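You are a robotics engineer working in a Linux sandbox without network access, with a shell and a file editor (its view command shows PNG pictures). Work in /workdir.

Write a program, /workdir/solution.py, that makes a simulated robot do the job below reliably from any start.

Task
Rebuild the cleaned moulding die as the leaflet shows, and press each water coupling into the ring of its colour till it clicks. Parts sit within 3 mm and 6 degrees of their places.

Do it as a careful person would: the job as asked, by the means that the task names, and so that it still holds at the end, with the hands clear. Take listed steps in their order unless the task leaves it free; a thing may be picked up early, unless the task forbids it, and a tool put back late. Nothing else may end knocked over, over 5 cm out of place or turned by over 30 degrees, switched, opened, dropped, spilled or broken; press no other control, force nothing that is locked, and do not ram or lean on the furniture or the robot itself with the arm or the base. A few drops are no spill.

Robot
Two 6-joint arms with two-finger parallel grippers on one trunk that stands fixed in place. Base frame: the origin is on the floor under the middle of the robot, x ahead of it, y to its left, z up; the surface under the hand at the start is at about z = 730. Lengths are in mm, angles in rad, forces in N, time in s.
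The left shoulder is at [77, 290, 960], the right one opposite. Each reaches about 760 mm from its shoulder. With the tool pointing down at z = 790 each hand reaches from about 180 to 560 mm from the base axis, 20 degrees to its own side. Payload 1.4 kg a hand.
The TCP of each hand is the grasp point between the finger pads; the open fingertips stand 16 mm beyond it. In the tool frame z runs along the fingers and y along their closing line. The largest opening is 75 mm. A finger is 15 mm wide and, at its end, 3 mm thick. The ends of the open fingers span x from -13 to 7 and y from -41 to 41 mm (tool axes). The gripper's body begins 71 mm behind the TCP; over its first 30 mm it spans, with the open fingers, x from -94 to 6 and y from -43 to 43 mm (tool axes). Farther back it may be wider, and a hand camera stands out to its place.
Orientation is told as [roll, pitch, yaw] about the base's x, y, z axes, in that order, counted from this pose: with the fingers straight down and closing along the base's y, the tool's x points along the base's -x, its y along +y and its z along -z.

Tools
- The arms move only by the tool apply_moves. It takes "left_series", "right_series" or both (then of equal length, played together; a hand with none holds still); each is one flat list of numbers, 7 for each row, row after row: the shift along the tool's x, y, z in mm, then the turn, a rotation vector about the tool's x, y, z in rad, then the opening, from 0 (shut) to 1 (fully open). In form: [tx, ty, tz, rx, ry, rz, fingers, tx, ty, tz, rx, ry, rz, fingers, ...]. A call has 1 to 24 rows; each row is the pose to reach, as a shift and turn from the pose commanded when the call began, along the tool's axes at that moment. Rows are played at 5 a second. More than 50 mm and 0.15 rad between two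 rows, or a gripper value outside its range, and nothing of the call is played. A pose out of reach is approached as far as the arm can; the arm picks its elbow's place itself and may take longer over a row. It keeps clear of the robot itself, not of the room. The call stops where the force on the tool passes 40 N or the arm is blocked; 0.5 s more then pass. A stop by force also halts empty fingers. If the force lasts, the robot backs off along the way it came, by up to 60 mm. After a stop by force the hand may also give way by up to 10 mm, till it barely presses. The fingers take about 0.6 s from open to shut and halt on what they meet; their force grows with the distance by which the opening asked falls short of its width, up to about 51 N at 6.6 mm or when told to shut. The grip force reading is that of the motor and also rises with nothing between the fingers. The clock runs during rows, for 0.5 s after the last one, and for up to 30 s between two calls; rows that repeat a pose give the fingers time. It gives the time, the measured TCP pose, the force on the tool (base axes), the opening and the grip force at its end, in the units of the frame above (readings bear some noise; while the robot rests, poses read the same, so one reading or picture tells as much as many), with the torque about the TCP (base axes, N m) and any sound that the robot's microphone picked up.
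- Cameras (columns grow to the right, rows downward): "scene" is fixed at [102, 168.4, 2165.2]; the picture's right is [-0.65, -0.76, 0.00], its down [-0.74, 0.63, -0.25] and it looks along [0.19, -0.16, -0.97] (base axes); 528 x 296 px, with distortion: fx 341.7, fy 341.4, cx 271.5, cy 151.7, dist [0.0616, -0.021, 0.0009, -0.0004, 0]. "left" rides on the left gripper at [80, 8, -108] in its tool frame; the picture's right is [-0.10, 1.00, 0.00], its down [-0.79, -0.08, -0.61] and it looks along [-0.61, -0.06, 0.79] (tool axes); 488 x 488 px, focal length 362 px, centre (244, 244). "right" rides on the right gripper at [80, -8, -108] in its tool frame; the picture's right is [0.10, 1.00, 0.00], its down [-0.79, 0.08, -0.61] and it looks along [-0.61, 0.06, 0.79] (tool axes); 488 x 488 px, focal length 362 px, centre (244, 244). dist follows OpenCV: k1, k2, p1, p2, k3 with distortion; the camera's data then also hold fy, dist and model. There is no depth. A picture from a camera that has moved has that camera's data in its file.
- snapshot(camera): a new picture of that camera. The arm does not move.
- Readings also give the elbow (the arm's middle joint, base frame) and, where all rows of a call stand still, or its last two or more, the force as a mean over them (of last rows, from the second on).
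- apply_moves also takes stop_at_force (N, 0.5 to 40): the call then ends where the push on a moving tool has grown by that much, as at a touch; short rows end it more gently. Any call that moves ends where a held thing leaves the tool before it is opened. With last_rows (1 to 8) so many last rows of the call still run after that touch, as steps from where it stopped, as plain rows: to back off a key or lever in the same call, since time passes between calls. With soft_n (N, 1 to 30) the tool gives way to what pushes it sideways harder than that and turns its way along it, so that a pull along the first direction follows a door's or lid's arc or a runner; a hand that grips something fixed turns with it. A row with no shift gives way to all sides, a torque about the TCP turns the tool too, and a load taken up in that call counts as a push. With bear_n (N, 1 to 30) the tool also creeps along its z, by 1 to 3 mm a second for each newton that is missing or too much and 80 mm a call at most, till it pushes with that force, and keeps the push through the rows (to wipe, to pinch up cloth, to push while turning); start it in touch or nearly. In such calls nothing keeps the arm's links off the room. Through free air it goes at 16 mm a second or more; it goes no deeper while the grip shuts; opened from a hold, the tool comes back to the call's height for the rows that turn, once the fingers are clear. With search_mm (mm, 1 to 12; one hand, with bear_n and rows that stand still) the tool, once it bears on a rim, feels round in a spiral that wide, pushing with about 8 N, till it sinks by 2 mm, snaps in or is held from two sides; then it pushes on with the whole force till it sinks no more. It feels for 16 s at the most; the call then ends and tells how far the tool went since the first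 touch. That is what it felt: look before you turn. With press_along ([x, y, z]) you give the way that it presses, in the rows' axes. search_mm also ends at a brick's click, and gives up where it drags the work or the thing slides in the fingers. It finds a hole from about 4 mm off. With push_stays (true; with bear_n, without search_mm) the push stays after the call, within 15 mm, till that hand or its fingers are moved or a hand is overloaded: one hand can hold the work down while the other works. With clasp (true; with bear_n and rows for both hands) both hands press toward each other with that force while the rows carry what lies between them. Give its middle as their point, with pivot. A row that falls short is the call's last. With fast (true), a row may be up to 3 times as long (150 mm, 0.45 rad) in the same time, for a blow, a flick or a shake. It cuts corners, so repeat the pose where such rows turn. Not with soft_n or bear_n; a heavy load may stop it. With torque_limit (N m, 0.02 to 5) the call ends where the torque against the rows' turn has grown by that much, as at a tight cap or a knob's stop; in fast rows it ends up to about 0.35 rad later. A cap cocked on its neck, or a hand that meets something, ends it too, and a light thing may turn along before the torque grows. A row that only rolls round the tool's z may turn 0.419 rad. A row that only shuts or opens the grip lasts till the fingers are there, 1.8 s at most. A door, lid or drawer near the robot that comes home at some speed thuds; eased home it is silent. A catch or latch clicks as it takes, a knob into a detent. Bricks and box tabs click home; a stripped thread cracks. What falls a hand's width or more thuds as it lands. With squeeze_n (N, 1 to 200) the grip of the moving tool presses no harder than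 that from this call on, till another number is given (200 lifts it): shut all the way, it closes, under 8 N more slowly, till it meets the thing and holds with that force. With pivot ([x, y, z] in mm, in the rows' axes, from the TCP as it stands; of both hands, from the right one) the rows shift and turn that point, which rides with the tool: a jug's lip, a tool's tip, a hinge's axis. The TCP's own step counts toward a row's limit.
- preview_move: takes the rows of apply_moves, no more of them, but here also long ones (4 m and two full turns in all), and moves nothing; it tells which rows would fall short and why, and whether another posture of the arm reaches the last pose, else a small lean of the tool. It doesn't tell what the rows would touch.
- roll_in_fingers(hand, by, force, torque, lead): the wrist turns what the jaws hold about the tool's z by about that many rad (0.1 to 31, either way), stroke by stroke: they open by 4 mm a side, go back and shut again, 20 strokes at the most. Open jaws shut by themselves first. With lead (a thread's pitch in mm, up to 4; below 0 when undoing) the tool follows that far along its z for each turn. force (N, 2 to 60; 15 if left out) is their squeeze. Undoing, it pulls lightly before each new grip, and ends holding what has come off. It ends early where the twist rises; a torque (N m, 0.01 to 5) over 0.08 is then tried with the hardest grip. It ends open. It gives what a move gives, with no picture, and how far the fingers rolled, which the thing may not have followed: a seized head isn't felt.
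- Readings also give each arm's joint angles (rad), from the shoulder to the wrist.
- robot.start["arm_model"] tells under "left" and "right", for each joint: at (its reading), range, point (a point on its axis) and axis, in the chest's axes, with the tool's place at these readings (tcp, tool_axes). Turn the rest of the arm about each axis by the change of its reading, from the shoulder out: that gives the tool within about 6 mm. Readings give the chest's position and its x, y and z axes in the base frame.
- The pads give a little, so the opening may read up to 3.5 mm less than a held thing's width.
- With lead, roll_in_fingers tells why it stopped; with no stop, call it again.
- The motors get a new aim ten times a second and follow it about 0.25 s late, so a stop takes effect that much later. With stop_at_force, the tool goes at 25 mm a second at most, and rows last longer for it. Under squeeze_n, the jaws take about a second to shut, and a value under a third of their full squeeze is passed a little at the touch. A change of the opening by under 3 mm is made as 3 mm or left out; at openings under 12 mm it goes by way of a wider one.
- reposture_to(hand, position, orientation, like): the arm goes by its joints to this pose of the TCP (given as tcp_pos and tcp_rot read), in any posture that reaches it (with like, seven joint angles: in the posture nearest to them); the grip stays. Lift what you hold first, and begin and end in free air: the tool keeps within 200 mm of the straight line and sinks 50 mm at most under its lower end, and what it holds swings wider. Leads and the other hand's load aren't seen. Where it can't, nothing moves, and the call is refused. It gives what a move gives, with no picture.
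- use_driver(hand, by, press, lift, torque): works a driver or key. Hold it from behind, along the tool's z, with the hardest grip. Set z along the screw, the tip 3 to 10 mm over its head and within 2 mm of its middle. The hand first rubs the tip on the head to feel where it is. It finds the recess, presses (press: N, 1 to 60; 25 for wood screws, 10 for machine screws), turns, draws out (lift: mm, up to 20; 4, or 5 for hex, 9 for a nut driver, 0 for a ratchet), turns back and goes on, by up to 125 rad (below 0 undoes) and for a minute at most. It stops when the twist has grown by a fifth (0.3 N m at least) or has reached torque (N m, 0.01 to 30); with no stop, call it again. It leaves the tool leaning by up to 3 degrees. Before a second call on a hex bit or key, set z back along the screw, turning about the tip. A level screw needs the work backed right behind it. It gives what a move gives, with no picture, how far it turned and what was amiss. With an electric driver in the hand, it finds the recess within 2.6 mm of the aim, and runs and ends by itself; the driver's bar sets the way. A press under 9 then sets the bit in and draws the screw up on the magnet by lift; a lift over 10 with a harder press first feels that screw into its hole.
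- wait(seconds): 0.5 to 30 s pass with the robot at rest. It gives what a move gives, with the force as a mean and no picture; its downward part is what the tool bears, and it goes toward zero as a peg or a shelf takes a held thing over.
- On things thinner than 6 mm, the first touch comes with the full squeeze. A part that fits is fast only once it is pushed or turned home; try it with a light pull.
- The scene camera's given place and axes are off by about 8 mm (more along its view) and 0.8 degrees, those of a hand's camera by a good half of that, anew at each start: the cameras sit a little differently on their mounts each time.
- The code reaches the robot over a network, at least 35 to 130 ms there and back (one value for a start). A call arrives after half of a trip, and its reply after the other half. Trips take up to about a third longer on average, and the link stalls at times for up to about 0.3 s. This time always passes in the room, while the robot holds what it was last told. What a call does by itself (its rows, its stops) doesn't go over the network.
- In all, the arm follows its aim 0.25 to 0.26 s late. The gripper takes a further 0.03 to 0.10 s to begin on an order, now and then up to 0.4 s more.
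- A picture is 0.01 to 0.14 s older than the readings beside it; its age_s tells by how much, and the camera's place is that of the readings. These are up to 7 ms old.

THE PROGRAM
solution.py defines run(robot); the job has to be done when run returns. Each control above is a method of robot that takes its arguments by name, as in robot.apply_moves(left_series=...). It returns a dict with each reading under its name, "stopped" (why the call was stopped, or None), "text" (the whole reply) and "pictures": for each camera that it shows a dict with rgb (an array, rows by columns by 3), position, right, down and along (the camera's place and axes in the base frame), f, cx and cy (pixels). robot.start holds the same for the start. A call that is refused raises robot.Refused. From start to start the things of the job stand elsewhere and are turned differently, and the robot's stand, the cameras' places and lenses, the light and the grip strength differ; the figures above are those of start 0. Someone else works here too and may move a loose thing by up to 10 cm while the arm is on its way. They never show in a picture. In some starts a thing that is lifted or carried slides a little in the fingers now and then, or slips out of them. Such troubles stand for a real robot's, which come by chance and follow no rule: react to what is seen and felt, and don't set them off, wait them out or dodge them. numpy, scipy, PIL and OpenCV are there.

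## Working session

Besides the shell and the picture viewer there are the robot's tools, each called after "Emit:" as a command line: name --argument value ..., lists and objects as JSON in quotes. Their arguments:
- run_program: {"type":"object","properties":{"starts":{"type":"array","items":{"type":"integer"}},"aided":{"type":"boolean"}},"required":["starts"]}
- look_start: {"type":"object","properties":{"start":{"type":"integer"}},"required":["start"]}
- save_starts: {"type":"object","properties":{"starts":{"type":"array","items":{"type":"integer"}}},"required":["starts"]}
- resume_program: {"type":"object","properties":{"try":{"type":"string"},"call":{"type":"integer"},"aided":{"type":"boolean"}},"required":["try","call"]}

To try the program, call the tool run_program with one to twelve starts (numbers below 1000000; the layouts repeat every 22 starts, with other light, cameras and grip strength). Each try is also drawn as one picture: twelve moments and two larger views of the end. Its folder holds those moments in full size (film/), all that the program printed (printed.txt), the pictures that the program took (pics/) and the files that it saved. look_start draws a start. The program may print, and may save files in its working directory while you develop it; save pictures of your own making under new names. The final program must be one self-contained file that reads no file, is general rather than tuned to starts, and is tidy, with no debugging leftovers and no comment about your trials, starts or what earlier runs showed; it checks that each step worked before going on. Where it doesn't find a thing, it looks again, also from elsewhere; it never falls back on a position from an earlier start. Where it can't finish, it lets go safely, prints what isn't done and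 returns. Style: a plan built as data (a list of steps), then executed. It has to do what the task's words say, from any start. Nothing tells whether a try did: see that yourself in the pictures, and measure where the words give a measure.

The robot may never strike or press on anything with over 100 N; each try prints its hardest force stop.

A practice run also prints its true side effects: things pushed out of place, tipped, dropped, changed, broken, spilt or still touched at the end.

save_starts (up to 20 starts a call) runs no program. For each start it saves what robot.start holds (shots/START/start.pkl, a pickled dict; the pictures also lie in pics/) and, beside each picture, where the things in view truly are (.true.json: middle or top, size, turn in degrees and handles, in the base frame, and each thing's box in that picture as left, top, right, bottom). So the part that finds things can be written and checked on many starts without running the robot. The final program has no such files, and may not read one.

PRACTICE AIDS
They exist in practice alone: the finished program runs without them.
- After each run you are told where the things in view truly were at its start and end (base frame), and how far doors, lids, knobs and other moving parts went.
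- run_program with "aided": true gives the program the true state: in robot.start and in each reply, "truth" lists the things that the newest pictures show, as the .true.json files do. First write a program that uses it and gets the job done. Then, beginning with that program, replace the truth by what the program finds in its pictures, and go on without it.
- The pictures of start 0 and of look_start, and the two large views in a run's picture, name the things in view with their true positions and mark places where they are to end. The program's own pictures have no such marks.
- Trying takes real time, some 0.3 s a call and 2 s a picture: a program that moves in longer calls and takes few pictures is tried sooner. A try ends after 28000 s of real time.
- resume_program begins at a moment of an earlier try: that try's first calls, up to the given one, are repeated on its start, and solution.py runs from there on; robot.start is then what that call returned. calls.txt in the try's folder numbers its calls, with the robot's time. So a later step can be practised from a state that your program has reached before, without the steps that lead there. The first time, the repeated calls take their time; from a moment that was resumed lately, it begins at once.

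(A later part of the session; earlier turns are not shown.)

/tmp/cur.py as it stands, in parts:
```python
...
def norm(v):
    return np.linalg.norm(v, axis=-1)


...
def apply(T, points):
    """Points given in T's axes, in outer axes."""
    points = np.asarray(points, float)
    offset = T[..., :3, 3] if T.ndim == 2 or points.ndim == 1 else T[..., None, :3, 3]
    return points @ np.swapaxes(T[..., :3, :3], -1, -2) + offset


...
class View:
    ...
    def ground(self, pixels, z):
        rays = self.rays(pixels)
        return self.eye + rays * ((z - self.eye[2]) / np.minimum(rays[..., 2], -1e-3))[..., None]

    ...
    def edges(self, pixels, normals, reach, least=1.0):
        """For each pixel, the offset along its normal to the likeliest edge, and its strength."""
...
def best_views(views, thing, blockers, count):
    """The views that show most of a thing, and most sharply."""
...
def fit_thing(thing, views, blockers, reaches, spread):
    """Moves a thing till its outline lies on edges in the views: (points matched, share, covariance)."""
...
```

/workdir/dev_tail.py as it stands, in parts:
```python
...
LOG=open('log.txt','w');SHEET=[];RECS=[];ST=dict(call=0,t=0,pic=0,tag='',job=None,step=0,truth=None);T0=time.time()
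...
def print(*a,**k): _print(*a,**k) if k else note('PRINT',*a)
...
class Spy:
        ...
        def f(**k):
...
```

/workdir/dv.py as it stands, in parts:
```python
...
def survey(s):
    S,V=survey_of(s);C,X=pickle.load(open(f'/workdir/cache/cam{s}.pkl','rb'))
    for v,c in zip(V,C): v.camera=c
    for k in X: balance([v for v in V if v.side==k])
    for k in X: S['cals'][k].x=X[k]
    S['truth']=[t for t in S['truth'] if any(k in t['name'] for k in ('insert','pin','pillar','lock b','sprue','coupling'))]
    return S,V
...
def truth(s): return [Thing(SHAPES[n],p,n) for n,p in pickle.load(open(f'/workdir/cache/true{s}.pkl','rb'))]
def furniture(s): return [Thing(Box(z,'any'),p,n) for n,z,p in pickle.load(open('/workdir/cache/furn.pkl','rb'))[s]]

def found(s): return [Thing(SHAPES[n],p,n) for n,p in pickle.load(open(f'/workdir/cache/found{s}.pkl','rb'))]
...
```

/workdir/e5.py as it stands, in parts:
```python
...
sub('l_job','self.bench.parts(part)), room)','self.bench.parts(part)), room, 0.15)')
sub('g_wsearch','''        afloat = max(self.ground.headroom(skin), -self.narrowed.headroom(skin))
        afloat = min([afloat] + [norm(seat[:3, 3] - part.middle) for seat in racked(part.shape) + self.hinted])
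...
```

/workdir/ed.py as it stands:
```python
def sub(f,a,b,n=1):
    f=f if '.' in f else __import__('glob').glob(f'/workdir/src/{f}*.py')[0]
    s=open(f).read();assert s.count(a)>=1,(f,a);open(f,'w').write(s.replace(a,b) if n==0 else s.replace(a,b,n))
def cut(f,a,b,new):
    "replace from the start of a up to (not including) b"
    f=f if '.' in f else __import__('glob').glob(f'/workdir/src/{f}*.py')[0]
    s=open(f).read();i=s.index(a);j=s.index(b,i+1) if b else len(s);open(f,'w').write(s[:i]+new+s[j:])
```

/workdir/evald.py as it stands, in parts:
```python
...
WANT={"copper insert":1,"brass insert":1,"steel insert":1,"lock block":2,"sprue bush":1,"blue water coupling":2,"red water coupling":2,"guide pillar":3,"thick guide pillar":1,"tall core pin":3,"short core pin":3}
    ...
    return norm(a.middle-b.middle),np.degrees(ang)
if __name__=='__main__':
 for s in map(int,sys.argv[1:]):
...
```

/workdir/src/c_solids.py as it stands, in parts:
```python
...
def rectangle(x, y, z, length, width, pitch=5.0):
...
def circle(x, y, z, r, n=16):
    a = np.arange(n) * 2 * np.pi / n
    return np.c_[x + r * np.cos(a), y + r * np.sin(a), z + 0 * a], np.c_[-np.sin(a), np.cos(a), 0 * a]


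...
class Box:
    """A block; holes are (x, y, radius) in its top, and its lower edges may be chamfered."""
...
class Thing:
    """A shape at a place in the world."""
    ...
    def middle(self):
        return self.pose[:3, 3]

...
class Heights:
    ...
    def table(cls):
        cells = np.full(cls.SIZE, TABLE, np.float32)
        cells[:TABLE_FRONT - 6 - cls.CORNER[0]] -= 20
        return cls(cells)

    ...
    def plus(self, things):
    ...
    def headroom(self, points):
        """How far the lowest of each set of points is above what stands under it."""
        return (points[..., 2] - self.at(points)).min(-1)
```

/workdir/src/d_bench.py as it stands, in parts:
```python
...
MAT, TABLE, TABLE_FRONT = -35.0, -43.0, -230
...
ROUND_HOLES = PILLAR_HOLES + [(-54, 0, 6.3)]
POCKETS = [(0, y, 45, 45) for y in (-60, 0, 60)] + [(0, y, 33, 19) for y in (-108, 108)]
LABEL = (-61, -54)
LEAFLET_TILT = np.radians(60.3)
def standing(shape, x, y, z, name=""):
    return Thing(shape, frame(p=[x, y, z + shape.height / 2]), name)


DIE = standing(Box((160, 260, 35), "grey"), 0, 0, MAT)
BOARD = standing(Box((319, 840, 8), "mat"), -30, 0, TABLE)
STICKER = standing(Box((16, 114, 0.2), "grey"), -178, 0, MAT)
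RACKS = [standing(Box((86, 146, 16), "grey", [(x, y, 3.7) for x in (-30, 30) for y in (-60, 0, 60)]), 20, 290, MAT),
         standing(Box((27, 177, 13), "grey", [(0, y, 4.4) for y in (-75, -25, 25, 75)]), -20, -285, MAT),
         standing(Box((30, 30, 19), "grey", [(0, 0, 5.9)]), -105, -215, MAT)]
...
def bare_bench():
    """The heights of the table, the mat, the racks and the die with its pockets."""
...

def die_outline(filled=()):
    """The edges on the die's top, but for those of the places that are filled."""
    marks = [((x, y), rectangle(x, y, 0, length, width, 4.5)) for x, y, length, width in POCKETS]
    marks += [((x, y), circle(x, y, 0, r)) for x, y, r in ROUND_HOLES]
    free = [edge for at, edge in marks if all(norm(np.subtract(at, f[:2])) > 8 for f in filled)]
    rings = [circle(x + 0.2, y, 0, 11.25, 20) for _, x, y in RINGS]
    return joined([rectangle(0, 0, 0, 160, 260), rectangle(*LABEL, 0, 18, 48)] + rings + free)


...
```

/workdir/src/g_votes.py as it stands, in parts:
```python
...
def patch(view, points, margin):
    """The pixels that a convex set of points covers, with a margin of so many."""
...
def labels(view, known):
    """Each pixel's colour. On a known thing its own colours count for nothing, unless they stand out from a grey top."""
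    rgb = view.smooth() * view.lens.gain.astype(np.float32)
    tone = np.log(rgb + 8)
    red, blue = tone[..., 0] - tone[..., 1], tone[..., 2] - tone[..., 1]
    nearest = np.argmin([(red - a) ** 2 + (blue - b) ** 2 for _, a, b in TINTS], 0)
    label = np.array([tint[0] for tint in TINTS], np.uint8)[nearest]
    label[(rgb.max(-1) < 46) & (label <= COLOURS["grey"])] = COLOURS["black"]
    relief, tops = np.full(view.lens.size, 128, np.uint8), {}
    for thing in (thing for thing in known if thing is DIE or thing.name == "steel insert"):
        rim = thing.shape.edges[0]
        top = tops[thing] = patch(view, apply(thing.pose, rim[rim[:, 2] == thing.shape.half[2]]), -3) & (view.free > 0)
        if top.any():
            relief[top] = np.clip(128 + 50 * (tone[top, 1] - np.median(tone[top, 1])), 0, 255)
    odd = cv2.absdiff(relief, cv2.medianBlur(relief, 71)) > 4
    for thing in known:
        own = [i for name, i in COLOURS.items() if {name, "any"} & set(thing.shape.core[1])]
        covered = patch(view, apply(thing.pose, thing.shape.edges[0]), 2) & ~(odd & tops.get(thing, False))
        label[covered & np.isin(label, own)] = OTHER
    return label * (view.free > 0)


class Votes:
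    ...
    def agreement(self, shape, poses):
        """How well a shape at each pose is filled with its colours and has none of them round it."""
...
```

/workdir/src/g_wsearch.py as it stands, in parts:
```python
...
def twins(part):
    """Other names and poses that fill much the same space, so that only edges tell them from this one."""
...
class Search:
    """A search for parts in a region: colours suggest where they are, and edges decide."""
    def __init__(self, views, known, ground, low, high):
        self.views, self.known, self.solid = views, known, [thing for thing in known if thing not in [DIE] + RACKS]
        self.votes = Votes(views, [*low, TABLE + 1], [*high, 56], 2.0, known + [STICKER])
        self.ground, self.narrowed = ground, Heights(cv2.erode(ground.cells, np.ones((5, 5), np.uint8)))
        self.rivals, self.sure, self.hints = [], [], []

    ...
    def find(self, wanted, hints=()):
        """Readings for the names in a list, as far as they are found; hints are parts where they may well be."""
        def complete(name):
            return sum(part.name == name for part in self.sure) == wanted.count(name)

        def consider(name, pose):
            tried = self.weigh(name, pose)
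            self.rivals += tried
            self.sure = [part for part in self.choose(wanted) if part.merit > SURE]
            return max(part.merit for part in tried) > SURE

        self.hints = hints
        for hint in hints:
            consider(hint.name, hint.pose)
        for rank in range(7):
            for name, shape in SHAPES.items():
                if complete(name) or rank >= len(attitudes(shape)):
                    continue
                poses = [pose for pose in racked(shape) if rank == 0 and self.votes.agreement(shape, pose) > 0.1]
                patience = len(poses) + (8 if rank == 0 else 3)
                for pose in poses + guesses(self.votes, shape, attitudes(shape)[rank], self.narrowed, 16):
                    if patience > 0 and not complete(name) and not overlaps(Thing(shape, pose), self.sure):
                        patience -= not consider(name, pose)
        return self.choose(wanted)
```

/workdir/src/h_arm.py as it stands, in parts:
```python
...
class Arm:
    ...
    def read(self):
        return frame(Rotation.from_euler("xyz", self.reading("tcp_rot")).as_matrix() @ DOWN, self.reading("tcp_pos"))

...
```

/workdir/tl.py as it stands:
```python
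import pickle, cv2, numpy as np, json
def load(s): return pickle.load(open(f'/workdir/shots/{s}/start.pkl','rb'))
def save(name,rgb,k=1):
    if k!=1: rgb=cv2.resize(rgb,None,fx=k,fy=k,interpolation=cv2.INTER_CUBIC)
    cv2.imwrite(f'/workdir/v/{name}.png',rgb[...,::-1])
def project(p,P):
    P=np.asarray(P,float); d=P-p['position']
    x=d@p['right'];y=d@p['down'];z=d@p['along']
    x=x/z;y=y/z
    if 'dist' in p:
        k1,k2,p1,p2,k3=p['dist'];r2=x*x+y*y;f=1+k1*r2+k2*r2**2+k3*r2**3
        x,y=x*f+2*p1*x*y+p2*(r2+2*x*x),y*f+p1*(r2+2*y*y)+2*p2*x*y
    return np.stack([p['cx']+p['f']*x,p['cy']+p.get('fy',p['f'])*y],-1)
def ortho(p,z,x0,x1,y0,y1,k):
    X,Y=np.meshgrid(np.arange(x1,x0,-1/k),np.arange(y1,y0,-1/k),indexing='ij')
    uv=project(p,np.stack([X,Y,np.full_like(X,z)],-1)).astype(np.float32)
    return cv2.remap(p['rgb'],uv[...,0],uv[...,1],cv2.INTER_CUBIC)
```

```bash
cd /workdir && cat > t19.py <<'E'
exec(open('evald.py').read().split("if __name__")[0])
for s in map(int,sys.argv[1:]):
    S,V=survey(s);T=truth(s);old=pickle.load(open(f'cache/old/found{s}.pkl','rb'));print(s,'old found',len(old))
    Q=Search(V,[DIE]+RACKS+furniture(s),bare_bench().plus(furniture(s)),[-230,-540],[250,540])
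    w=Q.weigh;LOG=[]
    def ww(n,p):
        r=w(n,p);LOG.append((n,p[:3,3].round(),round(p[2,2],1),[(x.name[:5],round(float(x.merit),2)) for x in r]));return r
    Q.weigh=ww;F=Q.find([k for k,n in WANT.items() for _ in range(n)])
    for t in T:
        if not any(f.name==t.name and norm(f.middle-t.middle)<12 for f in F):
            print(' MISS',t.name,t.middle.round(),t.pose[2,2].round(2),'agree',Q.votes.agreement(t.shape,t.pose),[(x.name[:5],round(float(x.merit),2)) for x in w(t.name,t.pose)])
            for l in [l for l in LOG if l[0]==t.name and l[2]==1][:12]: print('    ',*l)
E
export OMP_NUM_THREADS=1; ulimit -v 2500000; (python3 t19.py 2 3 > /tmp/e1 2>&1 & python3 t19.py 17 6 > /tmp/e2 2>&1; wait); cat /tmp/e1 /tmp/e2 | cut -c1-150
```

```text
2 old found 20
 MISS thick guide pillar [  29. -268.    1.] 1.0 agree 0.24961299 [('thick', 0.83), ('thick', 0.38), ('guide', 0.4)]
     thick guide pillar [ -10. -108.   21.] 1.0 [('thick', 0.17)]
     thick guide pillar [-14.  72.  21.] 1.0 [('thick', 0.14)]
     thick guide pillar [-16. -46.  21.] 1.0 [('thick', 0.14)]
     thick guide pillar [-14. -74.  21.] 1.0 [('thick', 0.17)]
     thick guide pillar [-208.   -4.   -7.] 1.0 [('thick', 0.15)]
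     thick guide pillar [-14.  14.  21.] 1.0 [('thick', 0.16)]
     thick guide pillar [-14. -14.  21.] 1.0 [('thick', 0.17)]
     thick guide pillar [-214.   40.   -7.] 1.0 [('thick', 0.11)]
     thick guide pillar [ -14. -104.   22.] 1.0 [('thick', 0.2)]
     thick guide pillar [-228.  272.   -6.] 1.0 [('thick', 0.19)]
     thick guide pillar [-22.  76.  22.] 1.0 [('thick', 0.13)]
3 old found 20
 MISS short core pin [ 20. 369. -19.] 1.0 agree 0.2859614 [('short', 0.71), ('short', 0.29)]
     short core pin [ 56. 186. -18.] 1.0 [('short', 0.83), ('short', 0.42)]
     short core pin [-32. 422. -26.] 1.0 [('short', 0.81), ('short', 0.32)]
     short core pin [146.  -6. -26.] 1.0 [('short', 0.29)]
     short core pin [160.  -2. -26.] 1.0 [('short', 0.28)]
     short core pin [-52.   0.  -4.] 1.0 [('short', 0.11)]
     short core pin [-230.  248.  -26.] 1.0 [('short', 0.17)]
     short core pin [-230.  246.  -27.] 1.0 [('short', 0.19)]
     short core pin [-230.  228.  -27.] 1.0 [('short', 0.19)]
     short core pin [-230.  266.  -27.] 1.0 [('short', 0.1)]
17 old found 20
 MISS thick guide pillar [ 167. -204.   -7.] 1.0 agree 0.44573918 [('thick', 0.86), ('thick', 0.52), ('guide', 0.72)]
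     thick guide pillar [ 200. -222.   -7.] 1.0 [('thick', 0.17)]
     thick guide pillar [ 96. 316.   1.] 1.0 [('thick', 0.18)]
     thick guide pillar [  -8. -108.   21.] 1.0 [('thick', 0.13)]
     thick guide pillar [-16. -74.  21.] 1.0 [('thick', -0.01)]
     thick guide pillar [-16.  74.  21.] 1.0 [('thick', 0.15)]
     thick guide pillar [-14.  14.  21.] 1.0 [('thick', 0.16)]
     thick guide pillar [ 182. -358.   -7.] 1.0 [('thick', 0.24)]
     thick guide pillar [-12.  46.  21.] 1.0 [('thick', 0.12)]
     thick guide pillar [ 198. -222.   -6.] 1.0 [('thick', 0.35), ('thick', 0.26), ('guide', 0.27)]
     thick guide pillar [170. -68.  -6.] 1.0 [('thick', 0.39), ('thick', 0.23), ('guide', 0.4)]
     thick guide pillar [ -14. -104.   22.] 1.0 [('thick', 0.19)]
 MISS guide pillar [169. -68.  -7.] 1.0 agree 0.15865858 [('guide', 0.74), ('guide', 0.4), ('thick', 0.5)]
     guide pillar [ 168. -206.   -7.] 1.0 [('guide', 0.69), ('guide', 0.47), ('thick', 0.85)]
     guide pillar [116. -14.   1.] 1.0 [('guide', 0.88), ('guide', 0.45), ('thick', 0.53)]
     guide pillar [124. 244.   1.] 1.0 [('guide', 0.22)]
     guide pillar [ 194. -218.   -7.] 1.0 [('guide', 0.86), ('guide', 0.54), ('thick', 0.86)]
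     guide pillar [ 96. 316.   1.] 1.0 [('guide', 0.23)]
     guide pillar [170. -72.  -7.] 1.0 [('guide', 0.74), ('guide', 0.39), ('thick', 0.4)]
6 old found 20
 MISS guide pillar [ 127. -473.  -33.] -0.06 agree 0.39168477 [('guide', 0.74), ('guide', 0.47), ('thick', 0.5)]
     guide pillar [110. -48.   1.] 1.0 [('guide', 0.93), ('guide', 0.49), ('thick', 0.54)]
     guide pillar [ 122. -180.    1.] 1.0 [('guide', 0.98), ('guide', 0.52), ('thick', 0.6)]
     guide pillar [  10. -306.    1.] 1.0 [('guide', 0.56), ('guide', 0.32), ('thick', 0.89)]
     guide pillar [ 10. 404.   1.] 1.0 [('guide', 0.26)]
     guide pillar [110. 318.   1.] 1.0 [('guide', 0.24)]
     guide pillar [-224.  262.   -7.] 1.0 [('guide', 0.13)]
     guide pillar [100. 178.   1.] 1.0 [('guide', 0.16)]
     guide pillar [-16. -74.  21.] 1.0 [('guide', 0.18)]
     guide pillar [-224.  312.   -7.] 1.0 [('guide', 0.09)]
     guide pillar [ 124. -450.   -7.] 1.0 [('guide', 0.29)]
     guide pillar [-10.  78.  21.] 1.0 [('guide', -0.02)]
     guide pillar [-226.  266.   -7.] 1.0 [('guide', 0.22)]
```

```bash
cd /workdir && python3 - <<'E'
from ed import *
cut('g_votes','    relief, tops = np.full','    odd = cv2','''    relief, tops = np.full(view.lens.size, 128, np.uint8), {}
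    for thing in (thing for thing in known if thing is DIE or thing.name == "steel insert"):
        rim = thing.shape.edges[0]
        top = tops[thing] = patch(view, apply(thing.pose, rim[rim[:, 2] == thing.shape.half[2]]), -3) & (view.free > 0)
        for _, (mouth, _) in MOUTHS if thing is DIE else ():
            top &= ~patch(view, mouth, 3)
        if top.any():
            relief[top] = np.clip(128 + 50 * (tone[top, 1] - np.median(tone[top, 1])), 0, 255)
''')
cut('d_bench','def die_outline','    rings = [circle','''def die_outline(filled=()):
    """The edges on the die's top, but for those of the places that are filled."""
    free = [edge for at, edge in MOUTHS if all(norm(np.subtract(at, f[:2])) > 8 for f in filled)]
''')
sub('d_bench','LABEL = (-61, -54)','''MOUTHS = [((x, y), rectangle(x, y, 0, length, width, 4.5)) for x, y, length, width in POCKETS]
MOUTHS += [((x, y), circle(x, y, 0, r)) for x, y, r in ROUND_HOLES]
LABEL = (-61, -54)''')
sub('d_bench','''STICKER = standing(Box((16, 114, 0.2), "grey"), -178, 0, MAT)
''','''# What looks grey without being in the way: the sticker on the mat, and the floor before the table.
BACKDROPS = [standing(Box((16, 114, 0.2), "grey"), -178, 0, MAT),
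             standing(Box((400, 1600, 0.2), "grey"), TABLE_FRONT - 197, 0, TABLE)]
''')
sub('g_wsearch','known + [STICKER]','known + BACKDROPS')
sub('g_wsearch','(8 if rank == 0 else 3)','(11 if rank == 0 else 4)');sub('g_wsearch','self.narrowed, 16)','self.narrowed, 20)')
sub('t19.py',"round(float(x.merit),2)) for x in r]));return r","round(float(x.merit),2),x.middle.round().tolist()) for x in r if x.merit>.5]));return r")
E
export OMP_NUM_THREADS=1; ulimit -v 2500000; (python3 evald.py 2 3 6 8 10 > /tmp/e1 2>&1 & (python3 evald.py 16 18 19; python3 t19.py 17) > /tmp/e2 2>&1; wait); cat /tmp/e1 /tmp/e2 | cut -c1-170
```

```text
2 20 14s best false [('tall core', [59.0, -360.0, -5.0], 0.38)]
3 20 29s best false [('tall core', [-105.0, -215.0, -7.0], 0.35)] 
    weak red water c@[ -20. -210.  -13.] m0.62
6 20 25s best false [('guide pil', [120.0, -459.0, -11.0], 0.44)] 
    weak guide pilla@[ 127. -473.  -33.] m0.66
8 20 19s best false [('short cor', [92.0, -207.0, -18.0], 0.39)]
10 20 34s best false [('short cor', [93.0, -423.0, -26.0], 0.47)] 
    OFF 1.0mm 14deg short core @[-211.  370.  -37.] m0.68 
    weak tall core p@[115. 339. -11.] m0.61
16 20 13s best false [('tall core', [60.0, -360.0, -5.0], 0.33)]
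18 20 15s best false [('tall core', [-105.0, -215.0, -7.0], 0.39)] 
    OFF 0.8mm 6deg short core @[ 37. 211. -18.] m0.66
19 20 15s best false [('tall core', [-105.0, -215.0, -7.0], 0.31)] 
    OFF 0.9mm 92deg lock block@[ 140. -266.  -22.] m0.78
17 old found 20
```

```bash
cd /workdir && cat > t20.py <<'E'
exec(open('dv.py').read())
for s in (14,19):
    S,V=survey(s);F=found(s)
    for f in F:
        if f.name=='lock block':
            t=min(S['truth'],key=lambda t:norm(t['p']-f.middle));O=[DIE]+RACKS+[x for x in F if x is not f];W=best_views(V,f,O,7)
            print(s,t['tilt'],[(round(np.degrees(np.arccos(p[2,2]))),round(fit_thing(Thing(f.shape,p),W,O,(4,3,2,2),[4,4,3,.1,.1,.2])[1],2)) for n,p in [(0,f.pose)]+twins(f)])
E
python3 t20.py
```

```text
14 90 [(92, 0.71), (2, 0.67), (88, 0.61), (178, 0.52)]
14 0 [(0, 0.6), (90, 0.55), (180, 0.56), (90, 0.47)]
19 0 [(0, 0.78), (90, 0.56), (180, 0.67), (90, 0.58)]
19 29 [(63, 0.65), (27, 0.75), (117, 0.56), (153, 0.62)]
```

```bash
cd /workdir && cat > t20.py <<'E'
exec(open('evald.py').read().split("if __name__")[0])
s=19;S,V=survey(s)
Q=Search(V,[DIE]+RACKS+furniture(s),bare_bench().plus(furniture(s)),[-230,-540],[250,540])
j=Q.judge;ft=fit_thing
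def fit_thing(*a):
    global last;last=ft(*a);return last
def jj(n,p,v):
    r=j(n,p,v)
    if n=='lock block' and r.middle[0]>100:
        skin=apply(r.pose,r.shape.skin(3.));print(r.middle.round(1),round(np.degrees(np.arccos(r.pose[2,2]))),'merit %.2f'%r.merit,last[0],'%.2f'%last[1],'agree %.2f'%Q.votes.agreement(r.shape,r.pose),Q.ground.headroom(skin).round(1),Q.narrowed.headroom(skin).round(1),len(v))
    return r
Q.judge=jj;F=Q.find([k for k,n in WANT.items() for _ in range(n)])
E
python3 t20.py
```

```text
[ 136.7 -264.7  -20.1] 0 merit 0.34 117 0.21 agree 0.31 0.0 0.0 7
[ 138.8 -266.5  -22.9] 0 merit 0.41 164 0.31 agree 0.34 -2.8 -2.8 7
[ 138.9 -266.5  -21.8] 105 merit 0.47 249 0.38 agree 0.31 -0.7 0.0 7
[ 139.  -266.4  -23.1] 180 merit 0.29 170 0.25 agree 0.32 -3.0 -3.0 7
[ 140.6 -266.2  -22.3] 73 merit 0.53 240 0.43 agree 0.31 -0.9 0.0 7
[ 143.4 -269.2  -28.5] 0 merit 0.23 130 0.24 agree 0.33 -8.4 -8.4 7
[ 139.7 -266.5  -27.1] 0 merit 0.23 155 0.29 agree 0.24 -7.0 -7.0 7
[135.1 196.7 -20.1] 0 merit 0.26 100 0.20 agree 0.18 0.0 0.0 7
[141.4 197.8 -20.1] 0 merit 0.25 116 0.22 agree 0.12 0.0 0.0 7
[122.7 127.7 -20.1] 0 merit 0.24 94 0.19 agree 0.18 0.0 0.0 7
[128.3 119.4 -20.1] 0 merit 0.25 132 0.25 agree 0.07 0.0 0.0 7
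[ 133.4 -274.5  -20.1] 0 merit 0.32 132 0.24 agree 0.22 -0.0 0.0 7
[ 139.  -266.4  -22.9] 0 merit 0.43 176 0.34 agree 0.32 -2.9 -2.8 7
[ 140.7 -266.1  -22. ] 74 merit 0.57 254 0.48 agree 0.30 -0.8 0.0 7
[ 139.1 -266.4  -20.1] 180 merit 0.33 185 0.29 agree 0.28 -0.0 0.0 7
[ 138.9 -266.5  -21.6] 104 merit 0.49 258 0.41 agree 0.31 -0.7 0.0 7
[137.3 206.4 -20.1] 0 merit 0.30 132 0.24 agree 0.16 0.0 0.0 7
[137.  217.9 -21.4] 0 merit 0.27 158 0.32 agree -0.03 -1.3 6.7 7
[ 147.8 -257.9  -31.4] 0 merit 0.21 99 0.18 agree 0.23 -3.3 -3.3 7
[ 139.5 -266.5  -26.4] 0 merit 0.27 157 0.31 agree 0.28 -6.4 -6.4 7
[ 117.8 -261.7  -20.1] 0 merit 0.19 69 0.13 agree 0.17 -0.0 0.0 7
[ 130.1 -260.1  -20.1] 0 merit 0.32 115 0.21 agree 0.26 0.0 0.0 7
[ 131.9 -261.5  -22.3] 93 merit 0.21 133 0.21 agree 0.30 -4.8 -4.6 7
[ 130.5 -259.7  -20.1] 180 merit 0.23 116 0.18 agree 0.26 0.0 0.0 7
[ 132.1 -260.6  -21.8] 84 merit 0.22 118 0.21 agree 0.29 -4.6 -4.1 7
[ 161.5 -269.7  -28.1] 0 merit 0.25 115 0.21 agree 0.14 0.0 0.0 7
[ 149.2 -271.8  -28.1] 0 merit 0.36 138 0.26 agree 0.26 0.0 0.0 7
[ 147.8 -271.2  -28.3] 92 merit 0.29 138 0.24 agree 0.28 -2.6 -2.6 7
[ 150.2 -271.5  -28.1] 180 merit 0.29 149 0.24 agree 0.26 0.0 0.0 7
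[ 146.8 -271.7  -25.5] 90 merit 0.33 154 0.26 agree 0.25 0.0 0.0 7
[ 136.  -264.3  -18.6] 13 merit 0.37 149 0.27 agree 0.29 -0.0 0.0 7
[ 137.9 -268.8  -18.9] 14 merit 0.34 131 0.24 agree 0.27 -0.1 0.0 7
[ 138.2 -266.4  -21.4] 105 merit 0.43 226 0.34 agree 0.29 -0.1 0.0 7
[ 138.7 -265.6  -20. ] 172 merit 0.31 164 0.26 agree 0.28 0.0 0.0 7
[ 140.4 -266.1  -22.7] 71 merit 0.59 265 0.48 agree 0.33 -1.0 0.0 7
[ 146.8 -267.   -25.6] 19 merit 0.27 101 0.20 agree 0.24 -2.3 -2.3 7
[ 139.4 -267.4  -24.5] 15 merit 0.46 194 0.37 agree 0.30 -2.6 -2.5 7
[ 138.2 -266.9  -22.1] 117 merit 0.65 348 0.54 agree 0.36 -1.1 0.0 7
[ 140.4 -266.2  -22.3] 151 merit 0.63 330 0.59 agree 0.26 0.0 0.0 7
[ 140.  -266.5  -22.2] 63 merit 0.78 336 0.68 agree 0.33 -0.0 0.0 7
```

```bash
cd /workdir && wc -l src/* dev_tail.py && cat mk.sh
```

```text
   107 src/a_geom.py
   151 src/b_arm.py
   229 src/c_solids.py
    62 src/d_bench.py
    37 src/d_parts.py
    61 src/e_hand.py
   178 src/f_view.py
    59 src/g_fit.py
   124 src/g_votes.py
   178 src/g_wsearch.py
   256 src/h_arm.py
    45 src/i_look.py
   215 src/j_grips.py
   140 src/k_bench.py
   406 src/l_job.py
    95 dev_tail.py
  2343 total
#!/bin/sh
# [LIMIT=secs] [EXP=file] mk.sh 'ONLY list|{start:list}' 'RESUME path'
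cd /workdir; { cat src/[a-w]_*.py; echo; echo "ONLY=${1:-None};RESUME=${2:-None};LIMIT=${LIMIT:-2700}"; cat sig.txt dev_tail.py $EXP; } > solution.py; python3 -m py_compile solution.py && (python3 -m pyflakes solution.py 2>/dev/null | head)
```

```bash
cd /workdir && cat dev_tail.py
```

```text
# ===== dev tail
import pickle,time,glob,traceback,re
np.set_printoptions(precision=1,suppress=True,linewidth=200,formatter=dict(float=lambda x:f'{x:.1f}'))
LOG=open('log.txt','w');SHEET=[];RECS=[];ST=dict(call=0,t=0,pic=0,tag='',job=None,step=0,truth=None);T0=time.time()
_print=print
def print(*a,**k): _print(*a,**k) if k else note('PRINT',*a)
def note(*a): print(f"[{ST['call']} {ST['t']:.0f}s]",*a,file=LOG,flush=True)
class Spy:
    def __init__(s,r): s.r=r;s.start=r.start;s.Refused=r.Refused
    def __getattr__(s,n):
        def f(**k):
            if time.time()-T0>LIMIT: raise TimeoutError('LIMIT')
            ST['call']+=1;r=getattr(s.r,n)(**k);ST['t']=r.get('time',ST['t'])
            if n=='snapshot': ST['pic']=ST['call'];ST['truth']=r.get('truth')
            t=r['text']
            if n=='preview_move':
                if 'fall short' in t: note('PREVIEW',t[:260].replace('\n',' '))
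            elif r.get('stopped') or re.search('heard|reach|crack',t): note('TEXT',n,r.get('stopped'),'|',' '.join(l for l in t.split('\n') if not re.match('(left|right)_|chest|time',l))[:300])
            ST['last']=r if n!='preview_move' and n!='snapshot' else ST.get('last')
            return r
        return f
def _crop(v,c,size,k):
    z=unit(c-v.eye);x=unit(cross(z,v.camera[:3,1]));y=cross(z,x);t=(np.arange(int(size*k))-size*k/2)/k
    im=cv2.remap(v.rgb,v.project(c+t[None,:,None]*x+t[:,None,None]*y).astype(np.float32),None,cv2.INTER_CUBIC)
    return (255*(im/255.)**.7).astype(np.uint8),lambda Q:np.c_[(d:=(Q-v.eye)*(norm(c-v.eye)/((Q-v.eye)@z))[:,None])@x,d@y]*k+size*k/2
def shot(thing,view,text):
    size=max(60,2.6*thing.shape.reach);im,to=_crop(view,thing.middle,size,160/size);im=cv2.resize(im,(160,160))
    for p in np.rint(to(thing.outline(view.eye)[0][::2])).astype(int):
        if 0<=p[0]<160 and 0<=p[1]<160: im[p[1],p[0]]=(0,255,0)
    cv2.putText(im,text,(2,11),0,.38,(255,255,0));SHEET.append(im)
def wrapf(owner,name,after=None,before=None):
    f=owner[name] if isinstance(owner,dict) else getattr(owner,name)
    def g(*a,**k):
        b=before(*a,**k) if before else None
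        r=f(*a,**k)
        if after: after(r,b,*a,**k)
        return r
    if isinstance(owner,dict): owner[name]=g
    else: setattr(owner,name,g)
def die_at():
    d=np.mean([inv(a.cal.foot(a.cal.x))[:2,3] for a in ST['job'].arms],0);return np.r_[np.round((d-[28,20])/50)*50+[28,20],773]
def versus(name,pose):
    T=[(norm(np.array(t['centre'])-die_at()-pose[:3,3]),i) for i,t in enumerate(ST['truth'] or []) if t['name']==name]
    if not T: return ''
    t=ST['truth'][min(T)[1]];e=pose[:3,3]-(np.array(t['centre'])-die_at());h=unit(-ST['job'].active.tool[:3,0]*[1,1,0])
    return f"ERR {np.array([e@h,e@cross(EZ,h),e[2]])} tilt {np.degrees(np.arccos(np.clip(pose[2,2],-1,1))):.0f}/{t['tilt']}"
def _bf(r,b,thing,view,*a):
    name=next(n for n,s in SHAPES.items() if s is thing.shape);W=ST['job'].active.tool@r[0] if ST['tag']=='hand' else r[0]
    d=difference(r[0],thing.pose);note('  fit',ST['tag'],'pic',ST['pic'],f'share {r[1]:.2f}','d',d[:3],np.degrees(d[3:]),'at',r[0][:3,3],versus(name,W));shot(Thing(thing.shape,r[0]),view,f"{ST['pic']} {ST['tag']} {r[1]:.2f}")
    RECS.append(dict(tag=ST['tag'],pic=ST['pic'],camera=view.camera,prior=thing.pose,fit=r[0],share=r[1],name=next(n for n,s in SHAPES.items() if s is thing.shape),side=ST['job'].active.side,gap=ST['job'].active.gap,mount=ST['job'].active.cal.mount(),truth=ST['truth'],tool=ST['job'].active.tool,die=die_at()))
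wrapf(globals(),'two_fits',lambda r,*a:_bf((r[1] if r[1][1]>max(r[0][1]+.15,.62) else r[0]) if ST['tag']=='hand' else max(r,key=lambda f:f[1]),*a))
for _o,_n,_t in ((Bench,'confirm','see'),(Load,'measure','hand')): wrapf(_o,_n,before=lambda *a,_t=_t,**k:ST.update(tag=_t))
wrapf(Bench,'align',lambda r,b,s,v,rough,bl:ST['job'].explored and note('  align',rough,r[0],'moved',apply(v.camera@inv(b),g:=v.ground([244,200],0) if v.eye[2]>40 else v.eye)-g),lambda s,v,*a:v.camera)
wrapf(Arm,'creep',lambda r,b,s,tool,p,*a,**k:note('  crept',*a,*k,'to',tool[:3,3],r,'miss',s.miss(p),'calls',ST['call']-b,'F',s.reading('wrist_force')),lambda *a,**k:ST['call'])
wrapf(Arm,'grip',lambda r,b,s,o,*a,**k:note('  grip',round(o,1),'gap',s.gap,'N',s.reading('grip_force'),'miss',s.miss(TIPS) if hasattr(s,'miss') else ''))
wrapf(Arm,'settle',lambda r,b,s,tool,p:note('  settled',s.miss(p),'calls',ST['call']-b),lambda *a,**k:ST['call'])
wrapf(Arm,'bear',lambda r,b,s,f,*a:f<0 and note('  bear',round(f,1),'miss',s.miss(s.point),'F',s.reading('wrist_force')))
wrapf(Job,'lift',lambda r,b,s,arm,load:r or note('  STUCK'))
wrapf(Arm,'go',lambda r,*a,**k:r or note('  NO ROUTE',a[2][:3,3]))
wrapf(Job,'enter',lambda r,b,s,arm,load,tool,place:note('  enter','tip xy off',(apply(arm.tool,load.tip)-apply(tool,load.tip))[:2],'depth',round(place.mouth-apply(arm.tool,load.tip)[2],1),'F',arm.reading('wrist_force')))
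wrapf(Job,'take',lambda r,*a:note(' took',bool(r)),lambda s,m:note(' TAKE',m.part.name,m.part.middle,f"up{m.part.pose[2,2]:.2f} {m.arm.side} risk {m.risk:.2f} lean {np.arcsin(-m.tool[2,0]):+.2f} roll {m.tool[2,1]:+.2f} w{m.width:.0f}+{m.play:.0f} held",m.held[:3,3],'->',m.place.pose[:3,3],round(m.place.pose[2,2])))
wrapf(Job,'bring',lambda r,b,s,arm,load,place:note('  brought',r[0].pose[:3,3],f'lean {np.arcsin(-r[1][2,0]):+.2f}','early',round((r[1]@load.held)[2,3]-r[0].pose[2,3],1)))
wrapf(Job,'search_near',lambda r,b,s,arm,lost:note(' SEARCHED',lost.name,lost.middle,'new',[(p.name,p.middle.round(1).tolist(),round(float(p.pose[2,2]),2),round(float(p.merit),2)) for p in s.bench.loose if p not in b],'missing',s.bench.missing()),lambda s,*a:list(s.bench.loose))
def dump(job):
    T=lambda L:[(t.name,t.pose,2*t.shape.half) for t in L];b=job.bench
    return dict(step=ST['step'],call=ST['call'],t=ST['t'],loose=T(b.loose),fitted=T(b.fitted),furn=T(b.furniture),active=job.active and job.active.side,start={k:v for k,v in ST['start'].items()},
        arms=[dict(cal={k:v for k,v in vars(a.cal).items() if k!='chain'},gain=a.lens.gain,**{k:v for k,v in vars(a).items() if k not in('robot','cal','chain','lens','reply')}) for a in job.arms])
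def restore(robot,c):
    now=robot.start;robot.start=c['start'];ST['start']=c['start'];job=Job(robot);b=job.bench;b.furniture=[Thing(Box(z,'any'),p,n) for n,p,z in c['furn']];b.ground=b.ground.plus(b.furniture)
    b.loose,b.fitted=([Thing(SHAPES[n],p,n) for n,p,z in c[k]] for k in('loose','fitted'));job.explored=True;job.active=None
    for a,d in zip(job.arms,c['arms']):
        d=dict(d);vars(a.cal).update(d.pop('cal'));a.lens.gain=d.pop('gain');d.pop('lags',0);vars(a).update(d);a.reply=now if 'left_tcp_pos' in now else robot.wait(seconds=.5)
        if a.side==c['active']: job.active=a
    ST.update(step=c['step'],call=c['call']);return job
def run(robot):
    ST['id']=SIG.get(tuple(np.round(robot.start['right_tcp_pos'],1))) if 'right_tcp_pos' in robot.start else None;only=ONLY.get(ST['id'],ONLY.get('else')) if isinstance(ONLY,dict) else ONLY
    robot=Spy(robot);res=[]
    try:
        if RESUME: job=ST['job']=restore(robot,pickle.load(open(RESUME,'rb')))
        else:
            ST['start']=dict(robot.start);job=ST['job']=Job(robot);job.survey()
            note('found',len(job.bench.loose),[(p.name,p.middle.round().tolist(),round(float(p.merit),2)) for p in job.bench.loose if p.merit<.66],'real',round(time.time()-T0))
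        for i,step in enumerate(PLAN):
            if i<ST['step'] or only and i not in only: continue
            ST['step']=i;pickle.dump(dump(job),open(f"ck{i}_{ST['call']}.pkl",'wb'));note('STEP',i,step.name,step.x,step.y,'real',round(time.time()-T0))
            d=job.fit(step);res.append('+' if d else f'[{i}]');note('RESULT',d)
        job.park()
    except Exception:
        note(traceback.format_exc());_print(traceback.format_exc()[-400:])
    _print(''.join(res),'real',round(time.time()-T0),'cpu',round(time.process_time()),'MB',__import__('resource').getrusage(0).ru_maxrss//1024)
    S=SHEET+[np.zeros((160,160,3),np.uint8)]*(-len(SHEET)%10)
    for k in range(0,len(S),60): cv2.imwrite(f'sheet{k//60}.jpg',np.vstack([np.hstack(S[i:i+10]) for i in range(k,min(k+60,len(S)),10)])[...,::-1])
    pickle.dump(RECS,open('recs.pkl','wb'))
```

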